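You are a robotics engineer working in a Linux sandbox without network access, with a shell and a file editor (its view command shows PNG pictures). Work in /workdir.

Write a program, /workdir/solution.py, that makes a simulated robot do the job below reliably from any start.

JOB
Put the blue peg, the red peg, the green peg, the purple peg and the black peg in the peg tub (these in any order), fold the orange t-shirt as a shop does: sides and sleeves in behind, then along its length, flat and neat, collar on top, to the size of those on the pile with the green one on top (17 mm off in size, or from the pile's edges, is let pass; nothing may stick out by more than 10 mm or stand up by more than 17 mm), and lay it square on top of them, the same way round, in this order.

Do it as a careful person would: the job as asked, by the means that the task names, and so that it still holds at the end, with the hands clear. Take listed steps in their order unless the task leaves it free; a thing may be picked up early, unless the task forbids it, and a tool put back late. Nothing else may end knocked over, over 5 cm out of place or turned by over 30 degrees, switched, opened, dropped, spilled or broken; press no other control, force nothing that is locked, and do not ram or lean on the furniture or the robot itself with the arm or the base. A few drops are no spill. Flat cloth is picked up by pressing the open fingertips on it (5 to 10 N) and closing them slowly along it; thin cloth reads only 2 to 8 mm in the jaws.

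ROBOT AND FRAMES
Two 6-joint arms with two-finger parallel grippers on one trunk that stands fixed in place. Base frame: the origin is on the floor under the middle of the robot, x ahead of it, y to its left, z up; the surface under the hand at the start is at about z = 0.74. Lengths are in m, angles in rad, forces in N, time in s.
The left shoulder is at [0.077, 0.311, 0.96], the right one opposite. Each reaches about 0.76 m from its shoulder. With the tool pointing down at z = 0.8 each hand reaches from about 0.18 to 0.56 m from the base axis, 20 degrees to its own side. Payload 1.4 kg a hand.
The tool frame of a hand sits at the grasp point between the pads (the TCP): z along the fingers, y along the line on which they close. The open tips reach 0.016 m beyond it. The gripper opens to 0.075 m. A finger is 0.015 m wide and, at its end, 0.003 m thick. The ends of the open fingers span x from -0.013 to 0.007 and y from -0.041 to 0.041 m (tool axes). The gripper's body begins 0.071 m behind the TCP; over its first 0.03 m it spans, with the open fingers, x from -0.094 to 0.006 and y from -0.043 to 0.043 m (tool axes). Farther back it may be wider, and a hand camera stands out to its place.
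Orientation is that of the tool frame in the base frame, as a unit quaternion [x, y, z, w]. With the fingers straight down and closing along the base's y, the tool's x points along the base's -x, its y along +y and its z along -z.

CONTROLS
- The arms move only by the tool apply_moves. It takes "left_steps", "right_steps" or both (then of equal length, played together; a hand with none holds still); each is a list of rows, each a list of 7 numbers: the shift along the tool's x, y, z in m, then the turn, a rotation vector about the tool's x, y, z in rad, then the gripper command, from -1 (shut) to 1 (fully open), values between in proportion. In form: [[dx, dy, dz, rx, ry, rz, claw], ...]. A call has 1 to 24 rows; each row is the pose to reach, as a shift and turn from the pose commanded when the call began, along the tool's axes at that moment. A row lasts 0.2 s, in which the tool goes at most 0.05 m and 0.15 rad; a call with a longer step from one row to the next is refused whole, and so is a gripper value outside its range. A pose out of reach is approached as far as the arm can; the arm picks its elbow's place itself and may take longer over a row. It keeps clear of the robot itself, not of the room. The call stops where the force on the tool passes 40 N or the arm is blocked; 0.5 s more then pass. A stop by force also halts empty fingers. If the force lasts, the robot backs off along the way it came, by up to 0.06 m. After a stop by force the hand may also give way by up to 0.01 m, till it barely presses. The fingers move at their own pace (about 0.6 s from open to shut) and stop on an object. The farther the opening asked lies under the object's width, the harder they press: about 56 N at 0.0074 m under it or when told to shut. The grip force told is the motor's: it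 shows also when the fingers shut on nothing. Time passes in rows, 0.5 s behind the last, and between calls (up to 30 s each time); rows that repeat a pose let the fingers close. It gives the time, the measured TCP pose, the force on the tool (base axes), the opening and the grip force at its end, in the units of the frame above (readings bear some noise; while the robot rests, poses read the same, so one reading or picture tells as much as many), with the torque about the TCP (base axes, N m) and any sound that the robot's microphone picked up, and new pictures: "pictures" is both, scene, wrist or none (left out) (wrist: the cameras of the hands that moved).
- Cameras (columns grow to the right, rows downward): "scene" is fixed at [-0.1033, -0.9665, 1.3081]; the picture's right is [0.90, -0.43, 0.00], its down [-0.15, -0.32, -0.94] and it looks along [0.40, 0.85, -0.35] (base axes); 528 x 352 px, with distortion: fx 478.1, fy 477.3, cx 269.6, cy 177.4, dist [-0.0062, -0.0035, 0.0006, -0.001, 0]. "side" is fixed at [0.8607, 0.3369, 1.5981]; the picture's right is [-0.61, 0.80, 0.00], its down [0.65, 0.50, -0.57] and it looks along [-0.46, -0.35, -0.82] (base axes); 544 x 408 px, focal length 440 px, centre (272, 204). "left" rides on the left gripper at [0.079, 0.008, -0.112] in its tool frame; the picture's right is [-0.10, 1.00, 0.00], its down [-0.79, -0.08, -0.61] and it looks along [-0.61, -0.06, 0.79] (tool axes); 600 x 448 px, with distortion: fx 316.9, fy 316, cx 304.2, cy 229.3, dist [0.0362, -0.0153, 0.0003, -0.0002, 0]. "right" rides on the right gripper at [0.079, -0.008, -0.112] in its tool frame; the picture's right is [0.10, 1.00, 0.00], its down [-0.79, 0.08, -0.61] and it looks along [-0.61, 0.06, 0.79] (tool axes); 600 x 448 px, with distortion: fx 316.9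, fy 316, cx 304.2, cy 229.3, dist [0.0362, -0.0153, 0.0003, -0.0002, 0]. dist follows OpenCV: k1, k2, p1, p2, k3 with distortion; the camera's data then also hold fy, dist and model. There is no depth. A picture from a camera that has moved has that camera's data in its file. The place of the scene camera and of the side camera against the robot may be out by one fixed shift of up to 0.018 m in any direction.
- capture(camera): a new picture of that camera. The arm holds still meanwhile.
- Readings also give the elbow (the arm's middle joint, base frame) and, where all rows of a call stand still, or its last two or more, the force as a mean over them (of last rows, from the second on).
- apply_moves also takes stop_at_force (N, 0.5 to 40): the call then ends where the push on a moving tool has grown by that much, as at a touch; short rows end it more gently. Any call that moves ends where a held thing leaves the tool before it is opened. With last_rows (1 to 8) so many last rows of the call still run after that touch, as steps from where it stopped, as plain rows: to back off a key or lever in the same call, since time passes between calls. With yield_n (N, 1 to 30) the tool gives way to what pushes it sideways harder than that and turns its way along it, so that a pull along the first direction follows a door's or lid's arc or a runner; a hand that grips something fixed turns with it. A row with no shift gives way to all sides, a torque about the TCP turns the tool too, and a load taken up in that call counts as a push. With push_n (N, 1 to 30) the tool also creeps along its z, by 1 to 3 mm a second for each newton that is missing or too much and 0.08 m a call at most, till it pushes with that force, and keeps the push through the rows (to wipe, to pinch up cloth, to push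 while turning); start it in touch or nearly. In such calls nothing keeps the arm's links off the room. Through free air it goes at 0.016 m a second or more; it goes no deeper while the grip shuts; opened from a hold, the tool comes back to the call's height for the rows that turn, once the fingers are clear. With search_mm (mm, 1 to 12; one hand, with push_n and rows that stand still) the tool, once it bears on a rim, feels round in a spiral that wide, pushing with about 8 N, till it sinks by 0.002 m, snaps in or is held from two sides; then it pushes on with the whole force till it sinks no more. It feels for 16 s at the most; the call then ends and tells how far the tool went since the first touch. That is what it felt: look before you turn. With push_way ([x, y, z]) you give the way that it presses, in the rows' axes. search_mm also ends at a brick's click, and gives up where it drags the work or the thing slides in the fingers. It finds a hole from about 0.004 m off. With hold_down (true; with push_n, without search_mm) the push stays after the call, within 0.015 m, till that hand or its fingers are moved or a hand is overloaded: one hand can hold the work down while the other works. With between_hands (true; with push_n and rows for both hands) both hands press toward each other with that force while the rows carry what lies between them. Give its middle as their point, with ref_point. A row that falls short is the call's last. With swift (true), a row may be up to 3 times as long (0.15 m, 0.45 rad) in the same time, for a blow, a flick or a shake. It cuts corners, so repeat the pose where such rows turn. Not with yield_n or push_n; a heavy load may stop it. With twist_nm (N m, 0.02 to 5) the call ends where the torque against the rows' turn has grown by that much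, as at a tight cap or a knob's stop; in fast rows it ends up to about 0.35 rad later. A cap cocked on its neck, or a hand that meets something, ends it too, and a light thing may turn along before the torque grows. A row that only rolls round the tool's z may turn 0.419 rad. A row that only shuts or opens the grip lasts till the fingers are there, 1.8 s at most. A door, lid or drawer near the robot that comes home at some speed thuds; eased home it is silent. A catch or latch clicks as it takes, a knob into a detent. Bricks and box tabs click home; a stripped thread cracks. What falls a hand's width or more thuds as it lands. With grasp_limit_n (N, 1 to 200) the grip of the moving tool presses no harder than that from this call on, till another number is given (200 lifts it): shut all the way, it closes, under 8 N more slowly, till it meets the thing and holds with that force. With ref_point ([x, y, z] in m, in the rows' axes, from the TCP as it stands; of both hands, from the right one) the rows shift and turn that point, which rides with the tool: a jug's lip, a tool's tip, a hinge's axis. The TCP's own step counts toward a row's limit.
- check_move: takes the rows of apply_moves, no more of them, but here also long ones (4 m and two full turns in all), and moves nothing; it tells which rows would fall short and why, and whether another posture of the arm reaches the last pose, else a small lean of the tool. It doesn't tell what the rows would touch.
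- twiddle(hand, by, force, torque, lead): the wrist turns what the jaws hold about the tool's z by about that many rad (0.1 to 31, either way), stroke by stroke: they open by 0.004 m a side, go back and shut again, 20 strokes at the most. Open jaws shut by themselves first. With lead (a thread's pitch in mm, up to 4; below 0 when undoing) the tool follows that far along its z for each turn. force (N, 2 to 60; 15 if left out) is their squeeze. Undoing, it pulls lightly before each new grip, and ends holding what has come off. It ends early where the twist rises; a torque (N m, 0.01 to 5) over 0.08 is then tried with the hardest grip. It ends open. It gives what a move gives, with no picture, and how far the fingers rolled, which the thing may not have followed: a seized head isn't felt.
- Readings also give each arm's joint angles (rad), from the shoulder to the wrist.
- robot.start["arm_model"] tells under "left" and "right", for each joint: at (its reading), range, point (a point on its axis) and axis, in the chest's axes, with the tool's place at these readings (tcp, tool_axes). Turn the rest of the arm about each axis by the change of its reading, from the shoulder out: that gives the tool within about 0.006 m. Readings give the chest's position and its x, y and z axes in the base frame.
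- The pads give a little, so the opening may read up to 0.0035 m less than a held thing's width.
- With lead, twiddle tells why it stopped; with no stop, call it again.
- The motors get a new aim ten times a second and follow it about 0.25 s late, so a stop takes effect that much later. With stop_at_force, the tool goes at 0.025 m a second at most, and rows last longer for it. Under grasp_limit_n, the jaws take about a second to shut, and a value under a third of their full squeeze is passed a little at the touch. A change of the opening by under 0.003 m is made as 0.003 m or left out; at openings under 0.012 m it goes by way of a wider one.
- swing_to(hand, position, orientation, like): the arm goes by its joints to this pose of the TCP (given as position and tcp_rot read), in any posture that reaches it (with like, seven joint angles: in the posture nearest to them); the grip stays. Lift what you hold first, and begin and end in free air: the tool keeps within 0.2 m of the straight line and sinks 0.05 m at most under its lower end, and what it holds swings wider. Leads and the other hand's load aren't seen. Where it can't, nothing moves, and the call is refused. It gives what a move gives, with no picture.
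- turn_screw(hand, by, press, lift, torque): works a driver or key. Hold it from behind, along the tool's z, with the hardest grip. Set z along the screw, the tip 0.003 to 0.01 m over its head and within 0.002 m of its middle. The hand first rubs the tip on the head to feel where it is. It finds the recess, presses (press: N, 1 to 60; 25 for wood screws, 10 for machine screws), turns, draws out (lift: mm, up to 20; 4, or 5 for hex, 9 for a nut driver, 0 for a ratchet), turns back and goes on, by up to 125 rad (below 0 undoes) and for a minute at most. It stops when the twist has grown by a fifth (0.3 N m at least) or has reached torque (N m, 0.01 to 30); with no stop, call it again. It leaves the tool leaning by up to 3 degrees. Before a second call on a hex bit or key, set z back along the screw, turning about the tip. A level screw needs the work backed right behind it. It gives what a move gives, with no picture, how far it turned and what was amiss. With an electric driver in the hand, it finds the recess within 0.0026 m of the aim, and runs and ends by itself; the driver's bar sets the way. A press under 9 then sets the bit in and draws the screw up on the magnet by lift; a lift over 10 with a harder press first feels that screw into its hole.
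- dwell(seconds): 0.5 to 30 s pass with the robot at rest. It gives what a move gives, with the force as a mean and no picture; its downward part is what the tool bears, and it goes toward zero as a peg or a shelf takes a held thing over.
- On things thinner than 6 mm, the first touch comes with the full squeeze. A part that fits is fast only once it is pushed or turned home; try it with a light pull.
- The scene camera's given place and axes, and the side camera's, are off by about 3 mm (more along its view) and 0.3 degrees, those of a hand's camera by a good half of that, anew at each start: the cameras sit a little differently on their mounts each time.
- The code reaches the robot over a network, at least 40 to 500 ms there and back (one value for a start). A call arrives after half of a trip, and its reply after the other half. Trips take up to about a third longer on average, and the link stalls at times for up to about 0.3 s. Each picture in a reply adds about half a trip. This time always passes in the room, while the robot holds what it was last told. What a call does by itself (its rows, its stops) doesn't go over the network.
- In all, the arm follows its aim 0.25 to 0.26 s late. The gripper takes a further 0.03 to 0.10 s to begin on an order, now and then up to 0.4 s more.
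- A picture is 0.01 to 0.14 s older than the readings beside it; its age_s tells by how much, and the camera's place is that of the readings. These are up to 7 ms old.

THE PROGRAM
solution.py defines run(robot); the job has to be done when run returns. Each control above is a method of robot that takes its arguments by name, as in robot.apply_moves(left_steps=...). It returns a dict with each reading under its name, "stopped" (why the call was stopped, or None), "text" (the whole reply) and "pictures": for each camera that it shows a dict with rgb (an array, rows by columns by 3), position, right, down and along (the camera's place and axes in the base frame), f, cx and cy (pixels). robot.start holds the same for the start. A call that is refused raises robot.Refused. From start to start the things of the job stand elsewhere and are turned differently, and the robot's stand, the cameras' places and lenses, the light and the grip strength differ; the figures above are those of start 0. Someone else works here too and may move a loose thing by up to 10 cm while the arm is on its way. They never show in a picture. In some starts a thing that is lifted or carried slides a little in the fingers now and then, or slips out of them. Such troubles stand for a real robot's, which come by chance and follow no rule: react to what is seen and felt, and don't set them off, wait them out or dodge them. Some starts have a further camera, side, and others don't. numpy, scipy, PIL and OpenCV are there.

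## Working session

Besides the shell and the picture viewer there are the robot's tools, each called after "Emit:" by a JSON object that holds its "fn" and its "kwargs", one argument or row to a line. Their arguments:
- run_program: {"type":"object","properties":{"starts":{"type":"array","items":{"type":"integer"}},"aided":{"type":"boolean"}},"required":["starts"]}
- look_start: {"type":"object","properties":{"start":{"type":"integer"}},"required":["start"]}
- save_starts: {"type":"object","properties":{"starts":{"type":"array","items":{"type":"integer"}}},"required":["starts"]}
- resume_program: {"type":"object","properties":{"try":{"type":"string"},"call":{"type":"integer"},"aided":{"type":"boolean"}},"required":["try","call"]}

Start 0 reads:
t: 0.0
left_position: [0.2601, 0.4568, 0.9504]
left_tcp_rot: [-0.007, 1.0, -0.003, -0.02]
left_contact_force: [-0.2, -0.4, -0.8]
left_wrist_torque: [0.01, -0.01, 0.01]
left_opening: 0.0751
left_gripper_force: 0.1
left_joint angles: [-0.564, 0.112, 0.0, 1.833, 1.234, 1.588, -0.548]
left_elbow: [0.1021, 0.326, 1.222]
right_position: [0.3035, -0.1378, 0.9846]
right_tcp_rot: [-0.005, 1.0, 0.009, -0.001]
right_contact_force: [0.3, -0.6, 0.0]
right_wrist_torque: [0.02, 0.0, 0.02]
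right_opening: 0.0751
right_gripper_force: 0.0
right_joint angles: [0.506, 0.216, 0.0, 1.569, 1.351, 1.555, 0.496]
right_elbow: [0.1271, -0.2629, 1.218]
chest position: [-0.0001, 0.0002, 0.9601]
chest axes: [[1.0, -0.0004, 0.0], [0.0004, 1.0, 0.0], [0.0, 0.0, 1.0]]
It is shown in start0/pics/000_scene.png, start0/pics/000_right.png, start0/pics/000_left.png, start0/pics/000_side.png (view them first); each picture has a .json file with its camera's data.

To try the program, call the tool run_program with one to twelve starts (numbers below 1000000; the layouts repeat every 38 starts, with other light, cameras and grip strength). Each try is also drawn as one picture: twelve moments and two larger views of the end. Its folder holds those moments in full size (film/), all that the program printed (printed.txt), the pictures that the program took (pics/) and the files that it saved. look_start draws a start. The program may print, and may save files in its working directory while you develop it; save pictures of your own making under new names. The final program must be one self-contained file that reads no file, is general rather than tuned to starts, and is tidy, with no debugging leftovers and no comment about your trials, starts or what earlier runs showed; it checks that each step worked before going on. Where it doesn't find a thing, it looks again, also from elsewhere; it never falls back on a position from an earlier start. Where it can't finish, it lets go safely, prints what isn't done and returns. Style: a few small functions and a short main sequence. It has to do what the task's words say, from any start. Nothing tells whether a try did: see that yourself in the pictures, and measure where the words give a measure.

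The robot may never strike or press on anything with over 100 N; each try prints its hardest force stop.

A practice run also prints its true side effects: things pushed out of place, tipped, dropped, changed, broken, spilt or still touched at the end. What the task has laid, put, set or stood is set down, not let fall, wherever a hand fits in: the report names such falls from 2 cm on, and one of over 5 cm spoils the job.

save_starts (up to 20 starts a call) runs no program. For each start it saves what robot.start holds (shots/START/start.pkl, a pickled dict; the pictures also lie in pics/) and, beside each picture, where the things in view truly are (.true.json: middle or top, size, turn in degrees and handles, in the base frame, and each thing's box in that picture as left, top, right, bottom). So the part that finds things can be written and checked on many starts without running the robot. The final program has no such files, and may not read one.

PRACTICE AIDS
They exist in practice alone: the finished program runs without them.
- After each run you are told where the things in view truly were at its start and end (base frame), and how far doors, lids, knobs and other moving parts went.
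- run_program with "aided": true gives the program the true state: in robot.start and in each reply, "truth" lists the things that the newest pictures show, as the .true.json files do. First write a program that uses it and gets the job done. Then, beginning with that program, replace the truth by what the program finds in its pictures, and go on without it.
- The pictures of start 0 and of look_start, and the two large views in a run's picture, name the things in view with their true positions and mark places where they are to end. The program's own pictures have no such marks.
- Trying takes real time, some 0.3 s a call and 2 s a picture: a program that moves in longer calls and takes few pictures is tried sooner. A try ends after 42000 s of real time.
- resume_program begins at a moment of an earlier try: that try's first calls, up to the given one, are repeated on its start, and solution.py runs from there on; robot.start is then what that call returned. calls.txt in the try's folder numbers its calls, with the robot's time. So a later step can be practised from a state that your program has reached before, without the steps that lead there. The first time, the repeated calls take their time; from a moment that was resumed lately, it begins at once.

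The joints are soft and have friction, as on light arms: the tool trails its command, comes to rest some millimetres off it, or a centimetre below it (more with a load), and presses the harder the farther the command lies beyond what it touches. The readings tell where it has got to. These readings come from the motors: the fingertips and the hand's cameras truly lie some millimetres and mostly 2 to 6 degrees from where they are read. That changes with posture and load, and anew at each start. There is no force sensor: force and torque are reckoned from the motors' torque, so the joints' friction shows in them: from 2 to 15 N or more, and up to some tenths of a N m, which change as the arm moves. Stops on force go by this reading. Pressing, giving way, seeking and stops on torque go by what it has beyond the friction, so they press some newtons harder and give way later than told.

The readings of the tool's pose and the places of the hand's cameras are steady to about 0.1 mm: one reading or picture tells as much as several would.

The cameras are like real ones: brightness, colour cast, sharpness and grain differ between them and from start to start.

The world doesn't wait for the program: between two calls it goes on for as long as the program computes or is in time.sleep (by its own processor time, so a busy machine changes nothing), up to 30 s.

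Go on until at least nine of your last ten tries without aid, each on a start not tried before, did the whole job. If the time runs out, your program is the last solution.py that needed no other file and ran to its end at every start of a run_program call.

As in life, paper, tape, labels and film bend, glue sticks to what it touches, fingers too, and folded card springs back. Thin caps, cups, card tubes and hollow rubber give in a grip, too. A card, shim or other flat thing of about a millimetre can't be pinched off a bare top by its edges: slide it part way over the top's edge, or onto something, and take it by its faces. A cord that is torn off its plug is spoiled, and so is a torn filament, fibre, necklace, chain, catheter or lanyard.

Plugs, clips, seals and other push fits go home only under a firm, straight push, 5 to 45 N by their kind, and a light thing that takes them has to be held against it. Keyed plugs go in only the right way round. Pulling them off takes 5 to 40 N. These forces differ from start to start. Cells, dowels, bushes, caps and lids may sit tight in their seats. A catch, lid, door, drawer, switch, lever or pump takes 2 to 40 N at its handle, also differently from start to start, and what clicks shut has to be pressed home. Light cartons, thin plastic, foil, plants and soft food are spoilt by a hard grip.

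```bash
cd /workdir; ls -laR . | head -50; for f in start0/pics/*.json; do echo $f; cat $f; echo; done; nproc; python3 -V; python3 -c "import cv2, scipy, numpy; print(cv2.__version__, scipy.__version__, numpy.__version__)"; pip list 2>/dev/null
```

```text
.:
total 16
drwxr-xr-x  4 agent agent 4096 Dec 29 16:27 .
drwxr-xr-x 22 root  root  4096 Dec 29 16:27 ..
drwxr-xr-x  2 agent agent 4096 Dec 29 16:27 pics
drwxr-xr-x  3 agent agent 4096 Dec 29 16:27 start0

./pics:
total 8
drwxr-xr-x 2 agent agent 4096 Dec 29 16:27 .
drwxr-xr-x 4 agent agent 4096 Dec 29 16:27 ..

./start0:
total 12
drwxr-xr-x 3 agent agent 4096 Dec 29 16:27 .
drwxr-xr-x 4 agent agent 4096 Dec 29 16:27 ..
drwxr-xr-x 2 agent agent 4096 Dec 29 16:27 pics

./start0/pics:
total 1204
drwxr-xr-x 2 agent agent   4096 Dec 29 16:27 .
drwxr-xr-x 3 agent agent   4096 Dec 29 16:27 ..
-rw-r--r-- 1 agent agent    276 Jan  1  1970 000_left.json
-rw-r--r-- 1 agent agent 281746 Jan  1  1970 000_left.png
-rw-r--r-- 1 agent agent    277 Jan  1  1970 000_right.json
-rw-r--r-- 1 agent agent 329989 Jan  1  1970 000_right.png
-rw-r--r-- 1 agent agent    279 Jan  1  1970 000_scene.json
-rw-r--r-- 1 agent agent 237976 Jan  1  1970 000_scene.png
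-rw-r--r-- 1 agent agent    197 Jan  1  1970 000_side.json
-rw-r--r-- 1 agent agent 348231 Jan  1  1970 000_side.png
start0/pics/000_left.json
{"position": [0.1858, 0.4629, 1.0653], "right": [0.084, 0.9965, -0.0079], "down": [0.813, -0.0639, 0.5788], "along": [0.5763, -0.055, -0.8154], "f": 316.9, "cx": 304.2, "cy": 229.3, "fy": 316.0, "dist": [0.0362, -0.0153, 0.0003, -0.0002, 0], "model": "radial", "age_s": 0.032}
start0/pics/000_right.json
{"position": [0.2233, -0.148, 1.0968], "right": [-0.1059, 0.9942, 0.0191], "down": [0.7883, 0.0722, 0.6111], "along": [0.6061, 0.0798, -0.7913], "f": 316.9, "cx": 304.2, "cy": 229.3, "fy": 316.0, "dist": [0.0362, -0.0153, 0.0003, -0.0002, 0], "model": "radial", "age_s": 0.031}
start0/pics/000_scene.json
{"position": [-0.1033, -0.9665, 1.3081], "right": [0.9032, -0.4293, 0.0], "down": [-0.1514, -0.3186, -0.9357], "along": [0.4017, 0.8451, -0.3527], "f": 478.1, "cx": 269.6, "cy": 177.4, "fy": 477.3, "dist": [-0.0062, -0.0035, 0.0006, -0.001, 0], "model": "radial", "age_s": 0.114}
start0/pics/000_side.json
{"position": [0.8607, 0.3369, 1.5981], "right": [-0.6056, 0.7958, 0.0], "down": [0.652, 0.4961, -0.5734], "along": [-0.4563, -0.3472, -0.8193], "f": 439.8, "cx": 272.0, "cy": 204.0, "age_s": 0.077}
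2
Python 3.13.15
4.12.0 1.16.1 2.3.5
```

View /workdir/start0/pics/000_scene.png

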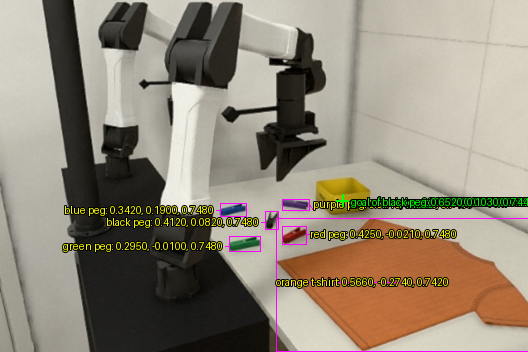

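View /workdir/start0/pics/000_side.png

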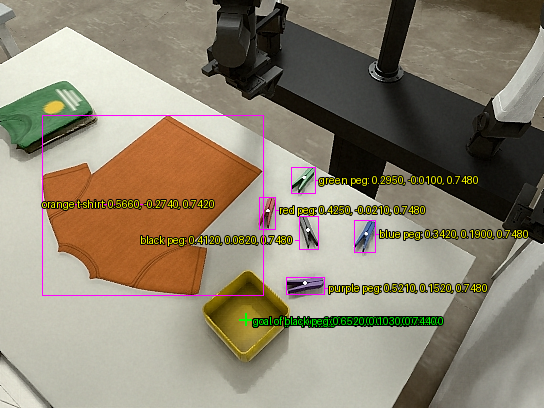

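View /workdir/start0/pics/000_left.png

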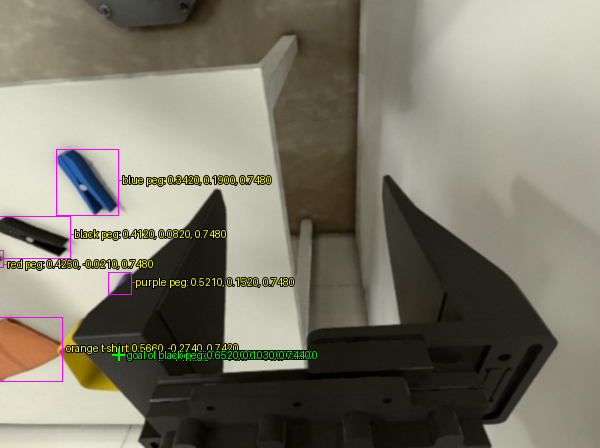

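View /workdir/start0/pics/000_right.png

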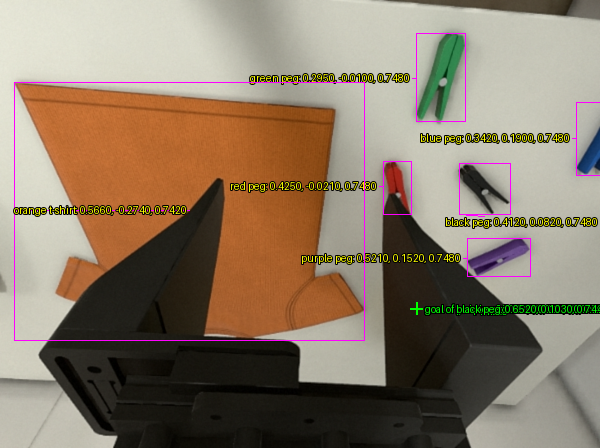

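Emit:
{"fn": "save_starts", "kwargs": {
  "starts": [0,1,2,3,4,5,6,7,8,9,10,11,12,13,14,15,16,17,18,19]
}}

```text
shots/0: start.pkl, pics/000_scene.true.json, pics/000_right.true.json, pics/000_left.true.json, pics/000_side.true.json
shots/1: start.pkl, pics/000_scene.true.json, pics/000_right.true.json, pics/000_left.true.json, pics/000_side.true.json
shots/2: start.pkl, pics/000_scene.true.json, pics/000_right.true.json, pics/000_left.true.json, pics/000_side.true.json
shots/3: start.pkl, pics/000_scene.true.json, pics/000_right.true.json, pics/000_left.true.json, pics/000_side.true.json
shots/4: start.pkl, pics/000_scene.true.json, pics/000_right.true.json, pics/000_left.true.json, pics/000_side.true.json
shots/5: start.pkl, pics/000_scene.true.json, pics/000_right.true.json, pics/000_left.true.json, pics/000_side.true.json
shots/6: start.pkl, pics/000_scene.true.json, pics/000_right.true.json, pics/000_left.true.json, pics/000_side.true.json
shots/7: start.pkl, pics/000_scene.true.json, pics/000_right.true.json, pics/000_left.true.json, pics/000_side.true.json
shots/8: start.pkl, pics/000_scene.true.json, pics/000_right.true.json, pics/000_left.true.json, pics/000_side.true.json
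shots/9: start.pkl, pics/000_scene.true.json, pics/000_right.true.json, pics/000_left.true.json, pics/000_side.true.json
shots/10: start.pkl, pics/000_scene.true.json, pics/000_right.true.json, pics/000_left.true.json, pics/000_side.true.json
shots/11: start.pkl, pics/000_scene.true.json, pics/000_right.true.json, pics/000_left.true.json, pics/000_side.true.json
shots/12: start.pkl, pics/000_scene.true.json, pics/000_right.true.json, pics/000_left.true.json, pics/000_side.true.json
shots/13: start.pkl, pics/000_scene.true.json, pics/000_right.true.json, pics/000_left.true.json, pics/000_side.true.json
shots/14: start.pkl, pics/000_scene.true.json, pics/000_right.true.json, pics/000_left.true.json, pics/000_side.true.json
shots/15: start.pkl, pics/000_scene.true.json, pics/000_right.true.json, pics/000_left.true.json, pics/000_side.true.json
shots/16: start.pkl, pics/000_scene.true.json, pics/000_right.true.json, pics/000_left.true.json, pics/000_side.true.json
shots/17: start.pkl, pics/000_scene.true.json, pics/000_right.true.json, pics/000_left.true.json, pics/000_side.true.json
shots/18: start.pkl, pics/000_scene.true.json, pics/000_right.true.json, pics/000_left.true.json, pics/000_side.true.json
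shots/19: start.pkl, pics/000_scene.true.json, pics/000_right.true.json, pics/000_left.true.json, pics/000_side.true.json
```

```bash
cd /workdir; ls -R shots | head -40; free -g
```

```text
shots:
0
1
10
11
12
13
14
15
16
17
18
19
2
3
4
5
6
7
8
9

shots/0:
pics
start.pkl

shots/0/pics:
000_left.json
000_left.png
000_left.true.json
000_right.json
000_right.png
000_right.true.json
000_scene.json
000_scene.png
000_scene.true.json
000_side.json
000_side.png
000_side.true.json

               total        used        free      shared  buff/cache   available
Mem:               3           0           3           0           0           3
Swap:              0           0           0
```

Emit:
{"fn": "save_starts", "kwargs": {
  "starts": [20,21,22,23,24,25,26,27,28,29,30,31,32,33,34,35,36,37]
}}

```text
shots/20: start.pkl, pics/000_scene.true.json, pics/000_right.true.json, pics/000_left.true.json, pics/000_side.true.json
shots/21: start.pkl, pics/000_scene.true.json, pics/000_right.true.json, pics/000_left.true.json, pics/000_side.true.json
shots/22: start.pkl, pics/000_scene.true.json, pics/000_right.true.json, pics/000_left.true.json, pics/000_side.true.json
shots/23: start.pkl, pics/000_scene.true.json, pics/000_right.true.json, pics/000_left.true.json, pics/000_side.true.json
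shots/24: start.pkl, pics/000_scene.true.json, pics/000_right.true.json, pics/000_left.true.json, pics/000_side.true.json
shots/25: start.pkl, pics/000_scene.true.json, pics/000_right.true.json, pics/000_left.true.json, pics/000_side.true.json
shots/26: start.pkl, pics/000_scene.true.json, pics/000_right.true.json, pics/000_left.true.json, pics/000_side.true.json
shots/27: start.pkl, pics/000_scene.true.json, pics/000_right.true.json, pics/000_left.true.json, pics/000_side.true.json
shots/28: start.pkl, pics/000_scene.true.json, pics/000_right.true.json, pics/000_left.true.json, pics/000_side.true.json
shots/29: start.pkl, pics/000_scene.true.json, pics/000_right.true.json, pics/000_left.true.json, pics/000_side.true.json
shots/30: start.pkl, pics/000_scene.true.json, pics/000_right.true.json, pics/000_left.true.json, pics/000_side.true.json
shots/31: start.pkl, pics/000_scene.true.json, pics/000_right.true.json, pics/000_left.true.json, pics/000_side.true.json
shots/32: start.pkl, pics/000_scene.true.json, pics/000_right.true.json, pics/000_left.true.json, pics/000_side.true.json
shots/33: start.pkl, pics/000_scene.true.json, pics/000_right.true.json, pics/000_left.true.json, pics/000_side.true.json
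shots/34: start.pkl, pics/000_scene.true.json, pics/000_right.true.json, pics/000_left.true.json, pics/000_side.true.json
shots/35: start.pkl, pics/000_scene.true.json, pics/000_right.true.json, pics/000_left.true.json, pics/000_side.true.json
shots/36: start.pkl, pics/000_scene.true.json, pics/000_right.true.json, pics/000_left.true.json, pics/000_side.true.json
shots/37: start.pkl, pics/000_scene.true.json, pics/000_right.true.json, pics/000_left.true.json, pics/000_side.true.json
```

```bash
cd /workdir; cat shots/0/pics/000_side.true.json; echo; cat shots/0/pics/000_right.true.json; python3 -c "
import pickle
s=pickle.load(open('shots/0/start.pkl','rb'))
for k,v in s.items():
    if k=='pictures':
        for c,p in v.items(): print(c,{a:(b if a!='rgb' else b.shape) for a,b in p.items()})
    else: print(k,v)
"
```

```text
{"time_s": 0.0, "things": [{"name": "blue peg", "centre": [0.342, 0.19, 0.748], "size": [0.076, 0.024, 0.016], "yaw": 8.0, "tilt": 0, "foot_top_z": [0.74, 0.756], "box": [354, 220, 375, 252]}, {"name": "peg tub", "top": [0.652, 0.103, 0.744], "size": [0.114, 0.114], "yaw": 171.0}, {"name": "red peg", "centre": [0.425, -0.021, 0.748], "size": [0.076, 0.024, 0.016], "yaw": 23.0, "tilt": 0, "foot_top_z": [0.74, 0.756], "box": [259, 197, 275, 229]}, {"name": "green peg", "centre": [0.295, -0.01, 0.748], "size": [0.076, 0.024, 0.016], "yaw": 1.0, "tilt": 0, "foot_top_z": [0.74, 0.756], "box": [291, 167, 315, 193]}, {"name": "purple peg", "centre": [0.521, 0.152, 0.748], "size": [0.076, 0.024, 0.016], "yaw": -44.0, "tilt": 0, "foot_top_z": [0.74, 0.756], "box": [286, 277, 324, 294]}, {"name": "black peg", "centre": [0.412, 0.082, 0.748], "size": [0.076, 0.024, 0.016], "yaw": 53.0, "tilt": 0, "foot_top_z": [0.74, 0.756], "box": [299, 216, 318, 249]}, {"name":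 "orange t-shirt", "centre": [0.566, -0.274, 0.742], "corners": [[0.336, -0.442, 0.742], [0.682, -0.526, 0.743], [0.679, -0.021, 0.743], [0.333, -0.109, 0.742]], "top_z": 0.748, "own_corners": [[0.336, -0.442, 0.742], [0.333, -0.109, 0.742], [0.679, -0.021, 0.743], [0.682, -0.526, 0.743]], "lies_open": 1.0, "neck": [0.769, -0.273, 0.742], "box": [42, 115, 263, 295]}]}
{"time_s": 0.0, "things": [{"name": "blue peg", "centre": [0.342, 0.19, 0.748], "size": [0.076, 0.024, 0.016], "yaw": 8.0, "tilt": 0, "foot_top_z": [0.74, 0.756], "box": [576, 102, 617, 175]}, {"name": "peg tub", "top": [0.652, 0.103, 0.744], "size": [0.114, 0.114], "yaw": 171.0}, {"name": "red peg", "centre": [0.425, -0.021, 0.748], "size": [0.076, 0.024, 0.016], "yaw": 23.0, "tilt": 0, "foot_top_z": [0.74, 0.756], "box": [383, 161, 411, 214]}, {"name": "green peg", "centre": [0.295, -0.01, 0.748], "size": [0.076, 0.024, 0.016], "yaw": 1.0, "tilt": 0, "foot_top_z": [0.74, 0.756], "box": [416, 33, 465, 121]}, {"name": "purple peg", "centre": [0.521, 0.152, 0.748], "size": [0.076, 0.024, 0.016], "yaw": -44.0, "tilt": 0, "foot_top_z": [0.74, 0.756], "box": [467, 238, 530, 276]}, {"name": "black peg", "centre": [0.412, 0.082, 0.748], "size": [0.076, 0.024, 0.016], "yaw": 53.0, "tilt": 0, "foot_top_z": [0.74, 0.756], "box": [459, 163, 510, 214]}, {"name": "orange t-shirt", "centre": [0.566, -0.274, 0.742], "corners": [[0.336, -0.442, 0.742], [0.682, -0.526, 0.743], [0.679, -0.021, 0.743], [0.333, -0.109, 0.742]], "top_z": 0.748, "own_corners": [[0.336, -0.442, 0.742], [0.333, -0.109, 0.742], [0.679, -0.021, 0.743], [0.682, -0.526, 0.743]], "lies_open": 1.0, "neck": [0.769, -0.273, 0.742], "box": [14, 82, 364, 340]}]}stopped None
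text t: 0.0
left_position: [0.2601, 0.4568, 0.9504]
left_tcp_rot: [-0.007, 1.0, -0.003, -0.02]
left_contact_force: [-0.2, -0.4, -0.8]
left_wrist_torque: [0.01, -0.01, 0.01]
left_opening: 0.0751
left_gripper_force: 0.1
left_joint angles: [-0.564, 0.112, 0.0, 1.833, 1.234, 1.588, -0.548]
left_elbow: [0.1021, 0.326, 1.222]
right_position: [0.3035, -0.1378, 0.9846]
right_tcp_rot: [-0.005, 1.0, 0.009, -0.001]
right_contact_force: [0.3, -0.6, 0.0]
right_wrist_torque: [0.02, 0.0, 0.02]
right_opening: 0.0751
right_gripper_force: 0.0
right_joint angles: [0.506, 0.216, 0.0, 1.569, 1.351, 1.555, 0.496]
right_elbow: [0.1271, -0.2629, 1.218]
chest position: [-0.0001, 0.0002, 0.9601]
chest axes: [[1.0, -0.0004, 0.0], [0.0004, 1.0, 0.0], [0.0, 0.0, 1.0]]
t 0.0
left_position [0.2601, 0.4568, 0.9504]
left_tcp_rot [-0.007, 1.0, -0.003, -0.02]
left_contact_force [-0.2, -0.4, -0.8]
left_wrist_torque [0.01, -0.01, 0.01]
left_opening 0.0751
left_gripper_force 0.1
left_joint angles [-0.564, 0.112, 0.0, 1.833, 1.234, 1.588, -0.548]
left_elbow [0.1021, 0.326, 1.222]
right_position [0.3035, -0.1378, 0.9846]
right_tcp_rot [-0.005, 1.0, 0.009, -0.001]
right_contact_force [0.3, -0.6, 0.0]
right_wrist_torque [0.02, 0.0, 0.02]
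right_opening 0.0751
right_gripper_force 0.0
right_joint angles [0.506, 0.216, 0.0, 1.569, 1.351, 1.555, 0.496]
right_elbow [0.1271, -0.2629, 1.218]
chest position [-0.0001, 0.0002, 0.9601]
chest axes [[1.0, -0.0004, 0.0], [0.0004, 1.0, 0.0], [0.0, 0.0, 1.0]]
scene {'position': array([-0.1033, -0.9665,  1.3081]), 'right': array([ 0.9032, -0.4293,  0.    ]), 'down': array([-0.1514, -0.3186, -0.9357]), 'along': array([ 0.4017,  0.8451, -0.3527]), 'f': 478.1, 'cx': 269.6, 'cy': 177.4, 'fy': 477.3, 'dist': array([-0.0062, -0.0035,  0.0006, -0.001 ,  0.    ]), 'model': 'radial', 'age_s': 0.114, 'rgb': (352, 528, 3)}
right {'position': array([ 0.2233, -0.148 ,  1.0968]), 'right': array([-0.1059,  0.9942,  0.0191]), 'down': array([0.7883, 0.0722, 0.6111]), 'along': array([ 0.6061,  0.0798, -0.7913]), 'f': 316.9, 'cx': 304.2, 'cy': 229.3, 'fy': 316.0, 'dist': array([ 0.0362, -0.0153,  0.0003, -0.0002,  0.    ]), 'model': 'radial', 'age_s': 0.031, 'rgb': (448, 600, 3)}
left {'position': array([0.1858, 0.4629, 1.0653]), 'right': array([ 0.084 ,  0.9965, -0.0079]), 'down': array([ 0.813 , -0.0639,  0.5788]), 'along': array([ 0.5763, -0.055 , -0.8154]), 'f': 316.9, 'cx': 304.2, 'cy': 229.3, 'fy': 316.0, 'dist': array([ 0.0362, -0.0153,  0.0003, -0.0002,  0.    ]), 'model': 'radial', 'age_s': 0.032, 'rgb': (448, 600, 3)}
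side {'position': array([0.8607, 0.3369, 1.5981]), 'right': array([-0.6056,  0.7958,  0.    ]), 'down': array([ 0.652 ,  0.4961, -0.5734]), 'along': array([-0.4563, -0.3472, -0.8193]), 'f': 439.8, 'cx': 272.0, 'cy': 204.0, 'age_s': 0.077, 'rgb': (408, 544, 3)}
arm_model {'left': {'at': [-0.56322, 0.11188, 0.0, 1.83312, 1.23412, 1.58773, -0.54768], 'range': [[-2.58309, 3.01942], [-1.53589, 2.05949], [0.0, 0.0], [0.03491, 3.05433], [-1.53589, 1.53589], [0.03491, 3.10669], [-2.05949, 2.05949]], 'point': [[0.06, 0.3, -0.0409], [0.0769, 0.3107, 0.0], [0.0769, 0.3107, 0.0], [0.1018, 0.3264, 0.2624], [0.3132, 0.4598, 0.2286], [0.3442, 0.4795, 0.1532], [0.3094, 0.4582, 0.1194]], 'axis': [[0.0, 0.0, -1.0], [-0.5339, 0.8456, 0.0], [0.0, 0.0, 0.0], [-0.5339, 0.8456, 0.0], [-0.5339, 0.8456, 0.0], [0.845, 0.5335, -0.0375], [0.0408, 0.0057, 0.9992]], 'slides': [False, False, False, False, False, False, False], 'tcp': [0.2601, 0.4568, -0.0097], 'tool_axes': [[-0.9991, -0.0151, 0.0409], [-0.0154, 0.9999, -0.005], [-0.0408, -0.0057, -0.9992]]}, 'right': {'at': [0.50702, 0.2159, 0.0, 1.56853, 1.35001, 1.55439, 0.49637], 'range': [[-2.58309, 3.01942], [-1.53589, 2.05949], [0.0, 0.0], [0.03491, 3.05433], [-1.53589, 1.53589], [0.03491, 3.10669], [-2.05949, 2.05949]], 'point': [[0.06, -0.3, -0.0409], [0.0775, -0.2903, 0.0], [0.0775, -0.2903, 0.0], [0.1269, -0.2628, 0.2579], [0.3473, -0.1404, 0.2646], [0.3823, -0.121, 0.1909], [0.3477, -0.1395, 0.1553]], 'axis': [[0.0, 0.0, 1.0], [-0.4855, 0.8742, 0.0], [0.0, 0.0, 0.0], [-0.4855, 0.8742, 0.0], [-0.4855, 0.8742, 0.0], [-0.8742, -0.4855, -0.0071], [-0.0017, 0.0178, -0.9998]], 'slides': [False, False, False, False, False, False, False], 'tcp': [0.3035, -0.1377, 0.0244], 'tool_axes': [[-0.9999, -0.0107, 0.0016], [-0.0107, 0.9998, 0.0178], [-0.0017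, 0.0178, -0.9998]]}}
```

```bash
cd /workdir; mkdir -p dev; cat > dev/mont.py <<'E'
import sys, cv2, numpy as np
def mont(files, cols, out, scale=1.0, labels=None):
    ims=[]
    for i,f in enumerate(files):
        im=cv2.imread(f) if isinstance(f,str) else f.copy()
        if im is None: continue
        if scale!=1: im=cv2.resize(im,None,fx=scale,fy=scale,interpolation=cv2.INTER_AREA if scale<1 else cv2.INTER_CUBIC)
        lab=labels[i] if labels else (f[-28:] if isinstance(f,str) else str(i))
        cv2.putText(im,lab,(3,14),cv2.FONT_HERSHEY_SIMPLEX,0.45,(0,0,0),3)
        cv2.putText(im,lab,(3,14),cv2.FONT_HERSHEY_SIMPLEX,0.45,(0,255,255),1)
        ims.append(im)
    h=max(i.shape[0] for i in ims); w=max(i.shape[1] for i in ims)
    rows=(len(ims)+cols-1)//cols
    M=np.zeros((rows*h,cols*w,3),np.uint8)
    for k,im in enumerate(ims):
        r,c=divmod(k,cols); M[r*h:r*h+im.shape[0],c*w:c*w+im.shape[1]]=im
    cv2.imwrite(out,M)
if __name__=='__main__':
    mont(sys.argv[4:],int(sys.argv[2]),sys.argv[1],float(sys.argv[3]))
E
python3 - <<'E'
import sys; sys.path.insert(0,'dev')
from mont import mont
import pickle, json, glob
for k in range(2):
    r=range(k*19,k*19+19)
    mont([f'shots/{i}/pics/000_side.png' for i in r],5,f'dev/side{k}.png',0.7,[str(i) for i in r])
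for i in range(38):
    s=pickle.load(open(f'shots/{i}/start.pkl','rb'))
    T={}
    for f in glob.glob(f'shots/{i}/pics/*.true.json'):
        for t in json.load(open(f))['things']: T[t['name']]=t
    sh=T['orange t-shirt']
    print(i,list(s['pictures']),s['pictures']['side']['position'],s['pictures']['scene']['position'], 'tub',T['peg tub']['top'],T['peg tub']['size'],'\n    shirt',[c[:2] for c in sh['own_corners']],sh['neck'], [k for k in T if 'peg' not in k])
E
```

```text
0 ['scene', 'right', 'left', 'side'] [0.8607 0.3369 1.5981] [-0.1033 -0.9665  1.3081] tub [0.652, 0.103, 0.744] [0.114, 0.114] 
    shirt [[0.336, -0.442], [0.333, -0.109], [0.679, -0.021], [0.682, -0.526]] [0.769, -0.273, 0.742] ['orange t-shirt']Traceback (most recent call last):
  File "<stdin>", line 13, in <module>
KeyError: 'top'
```

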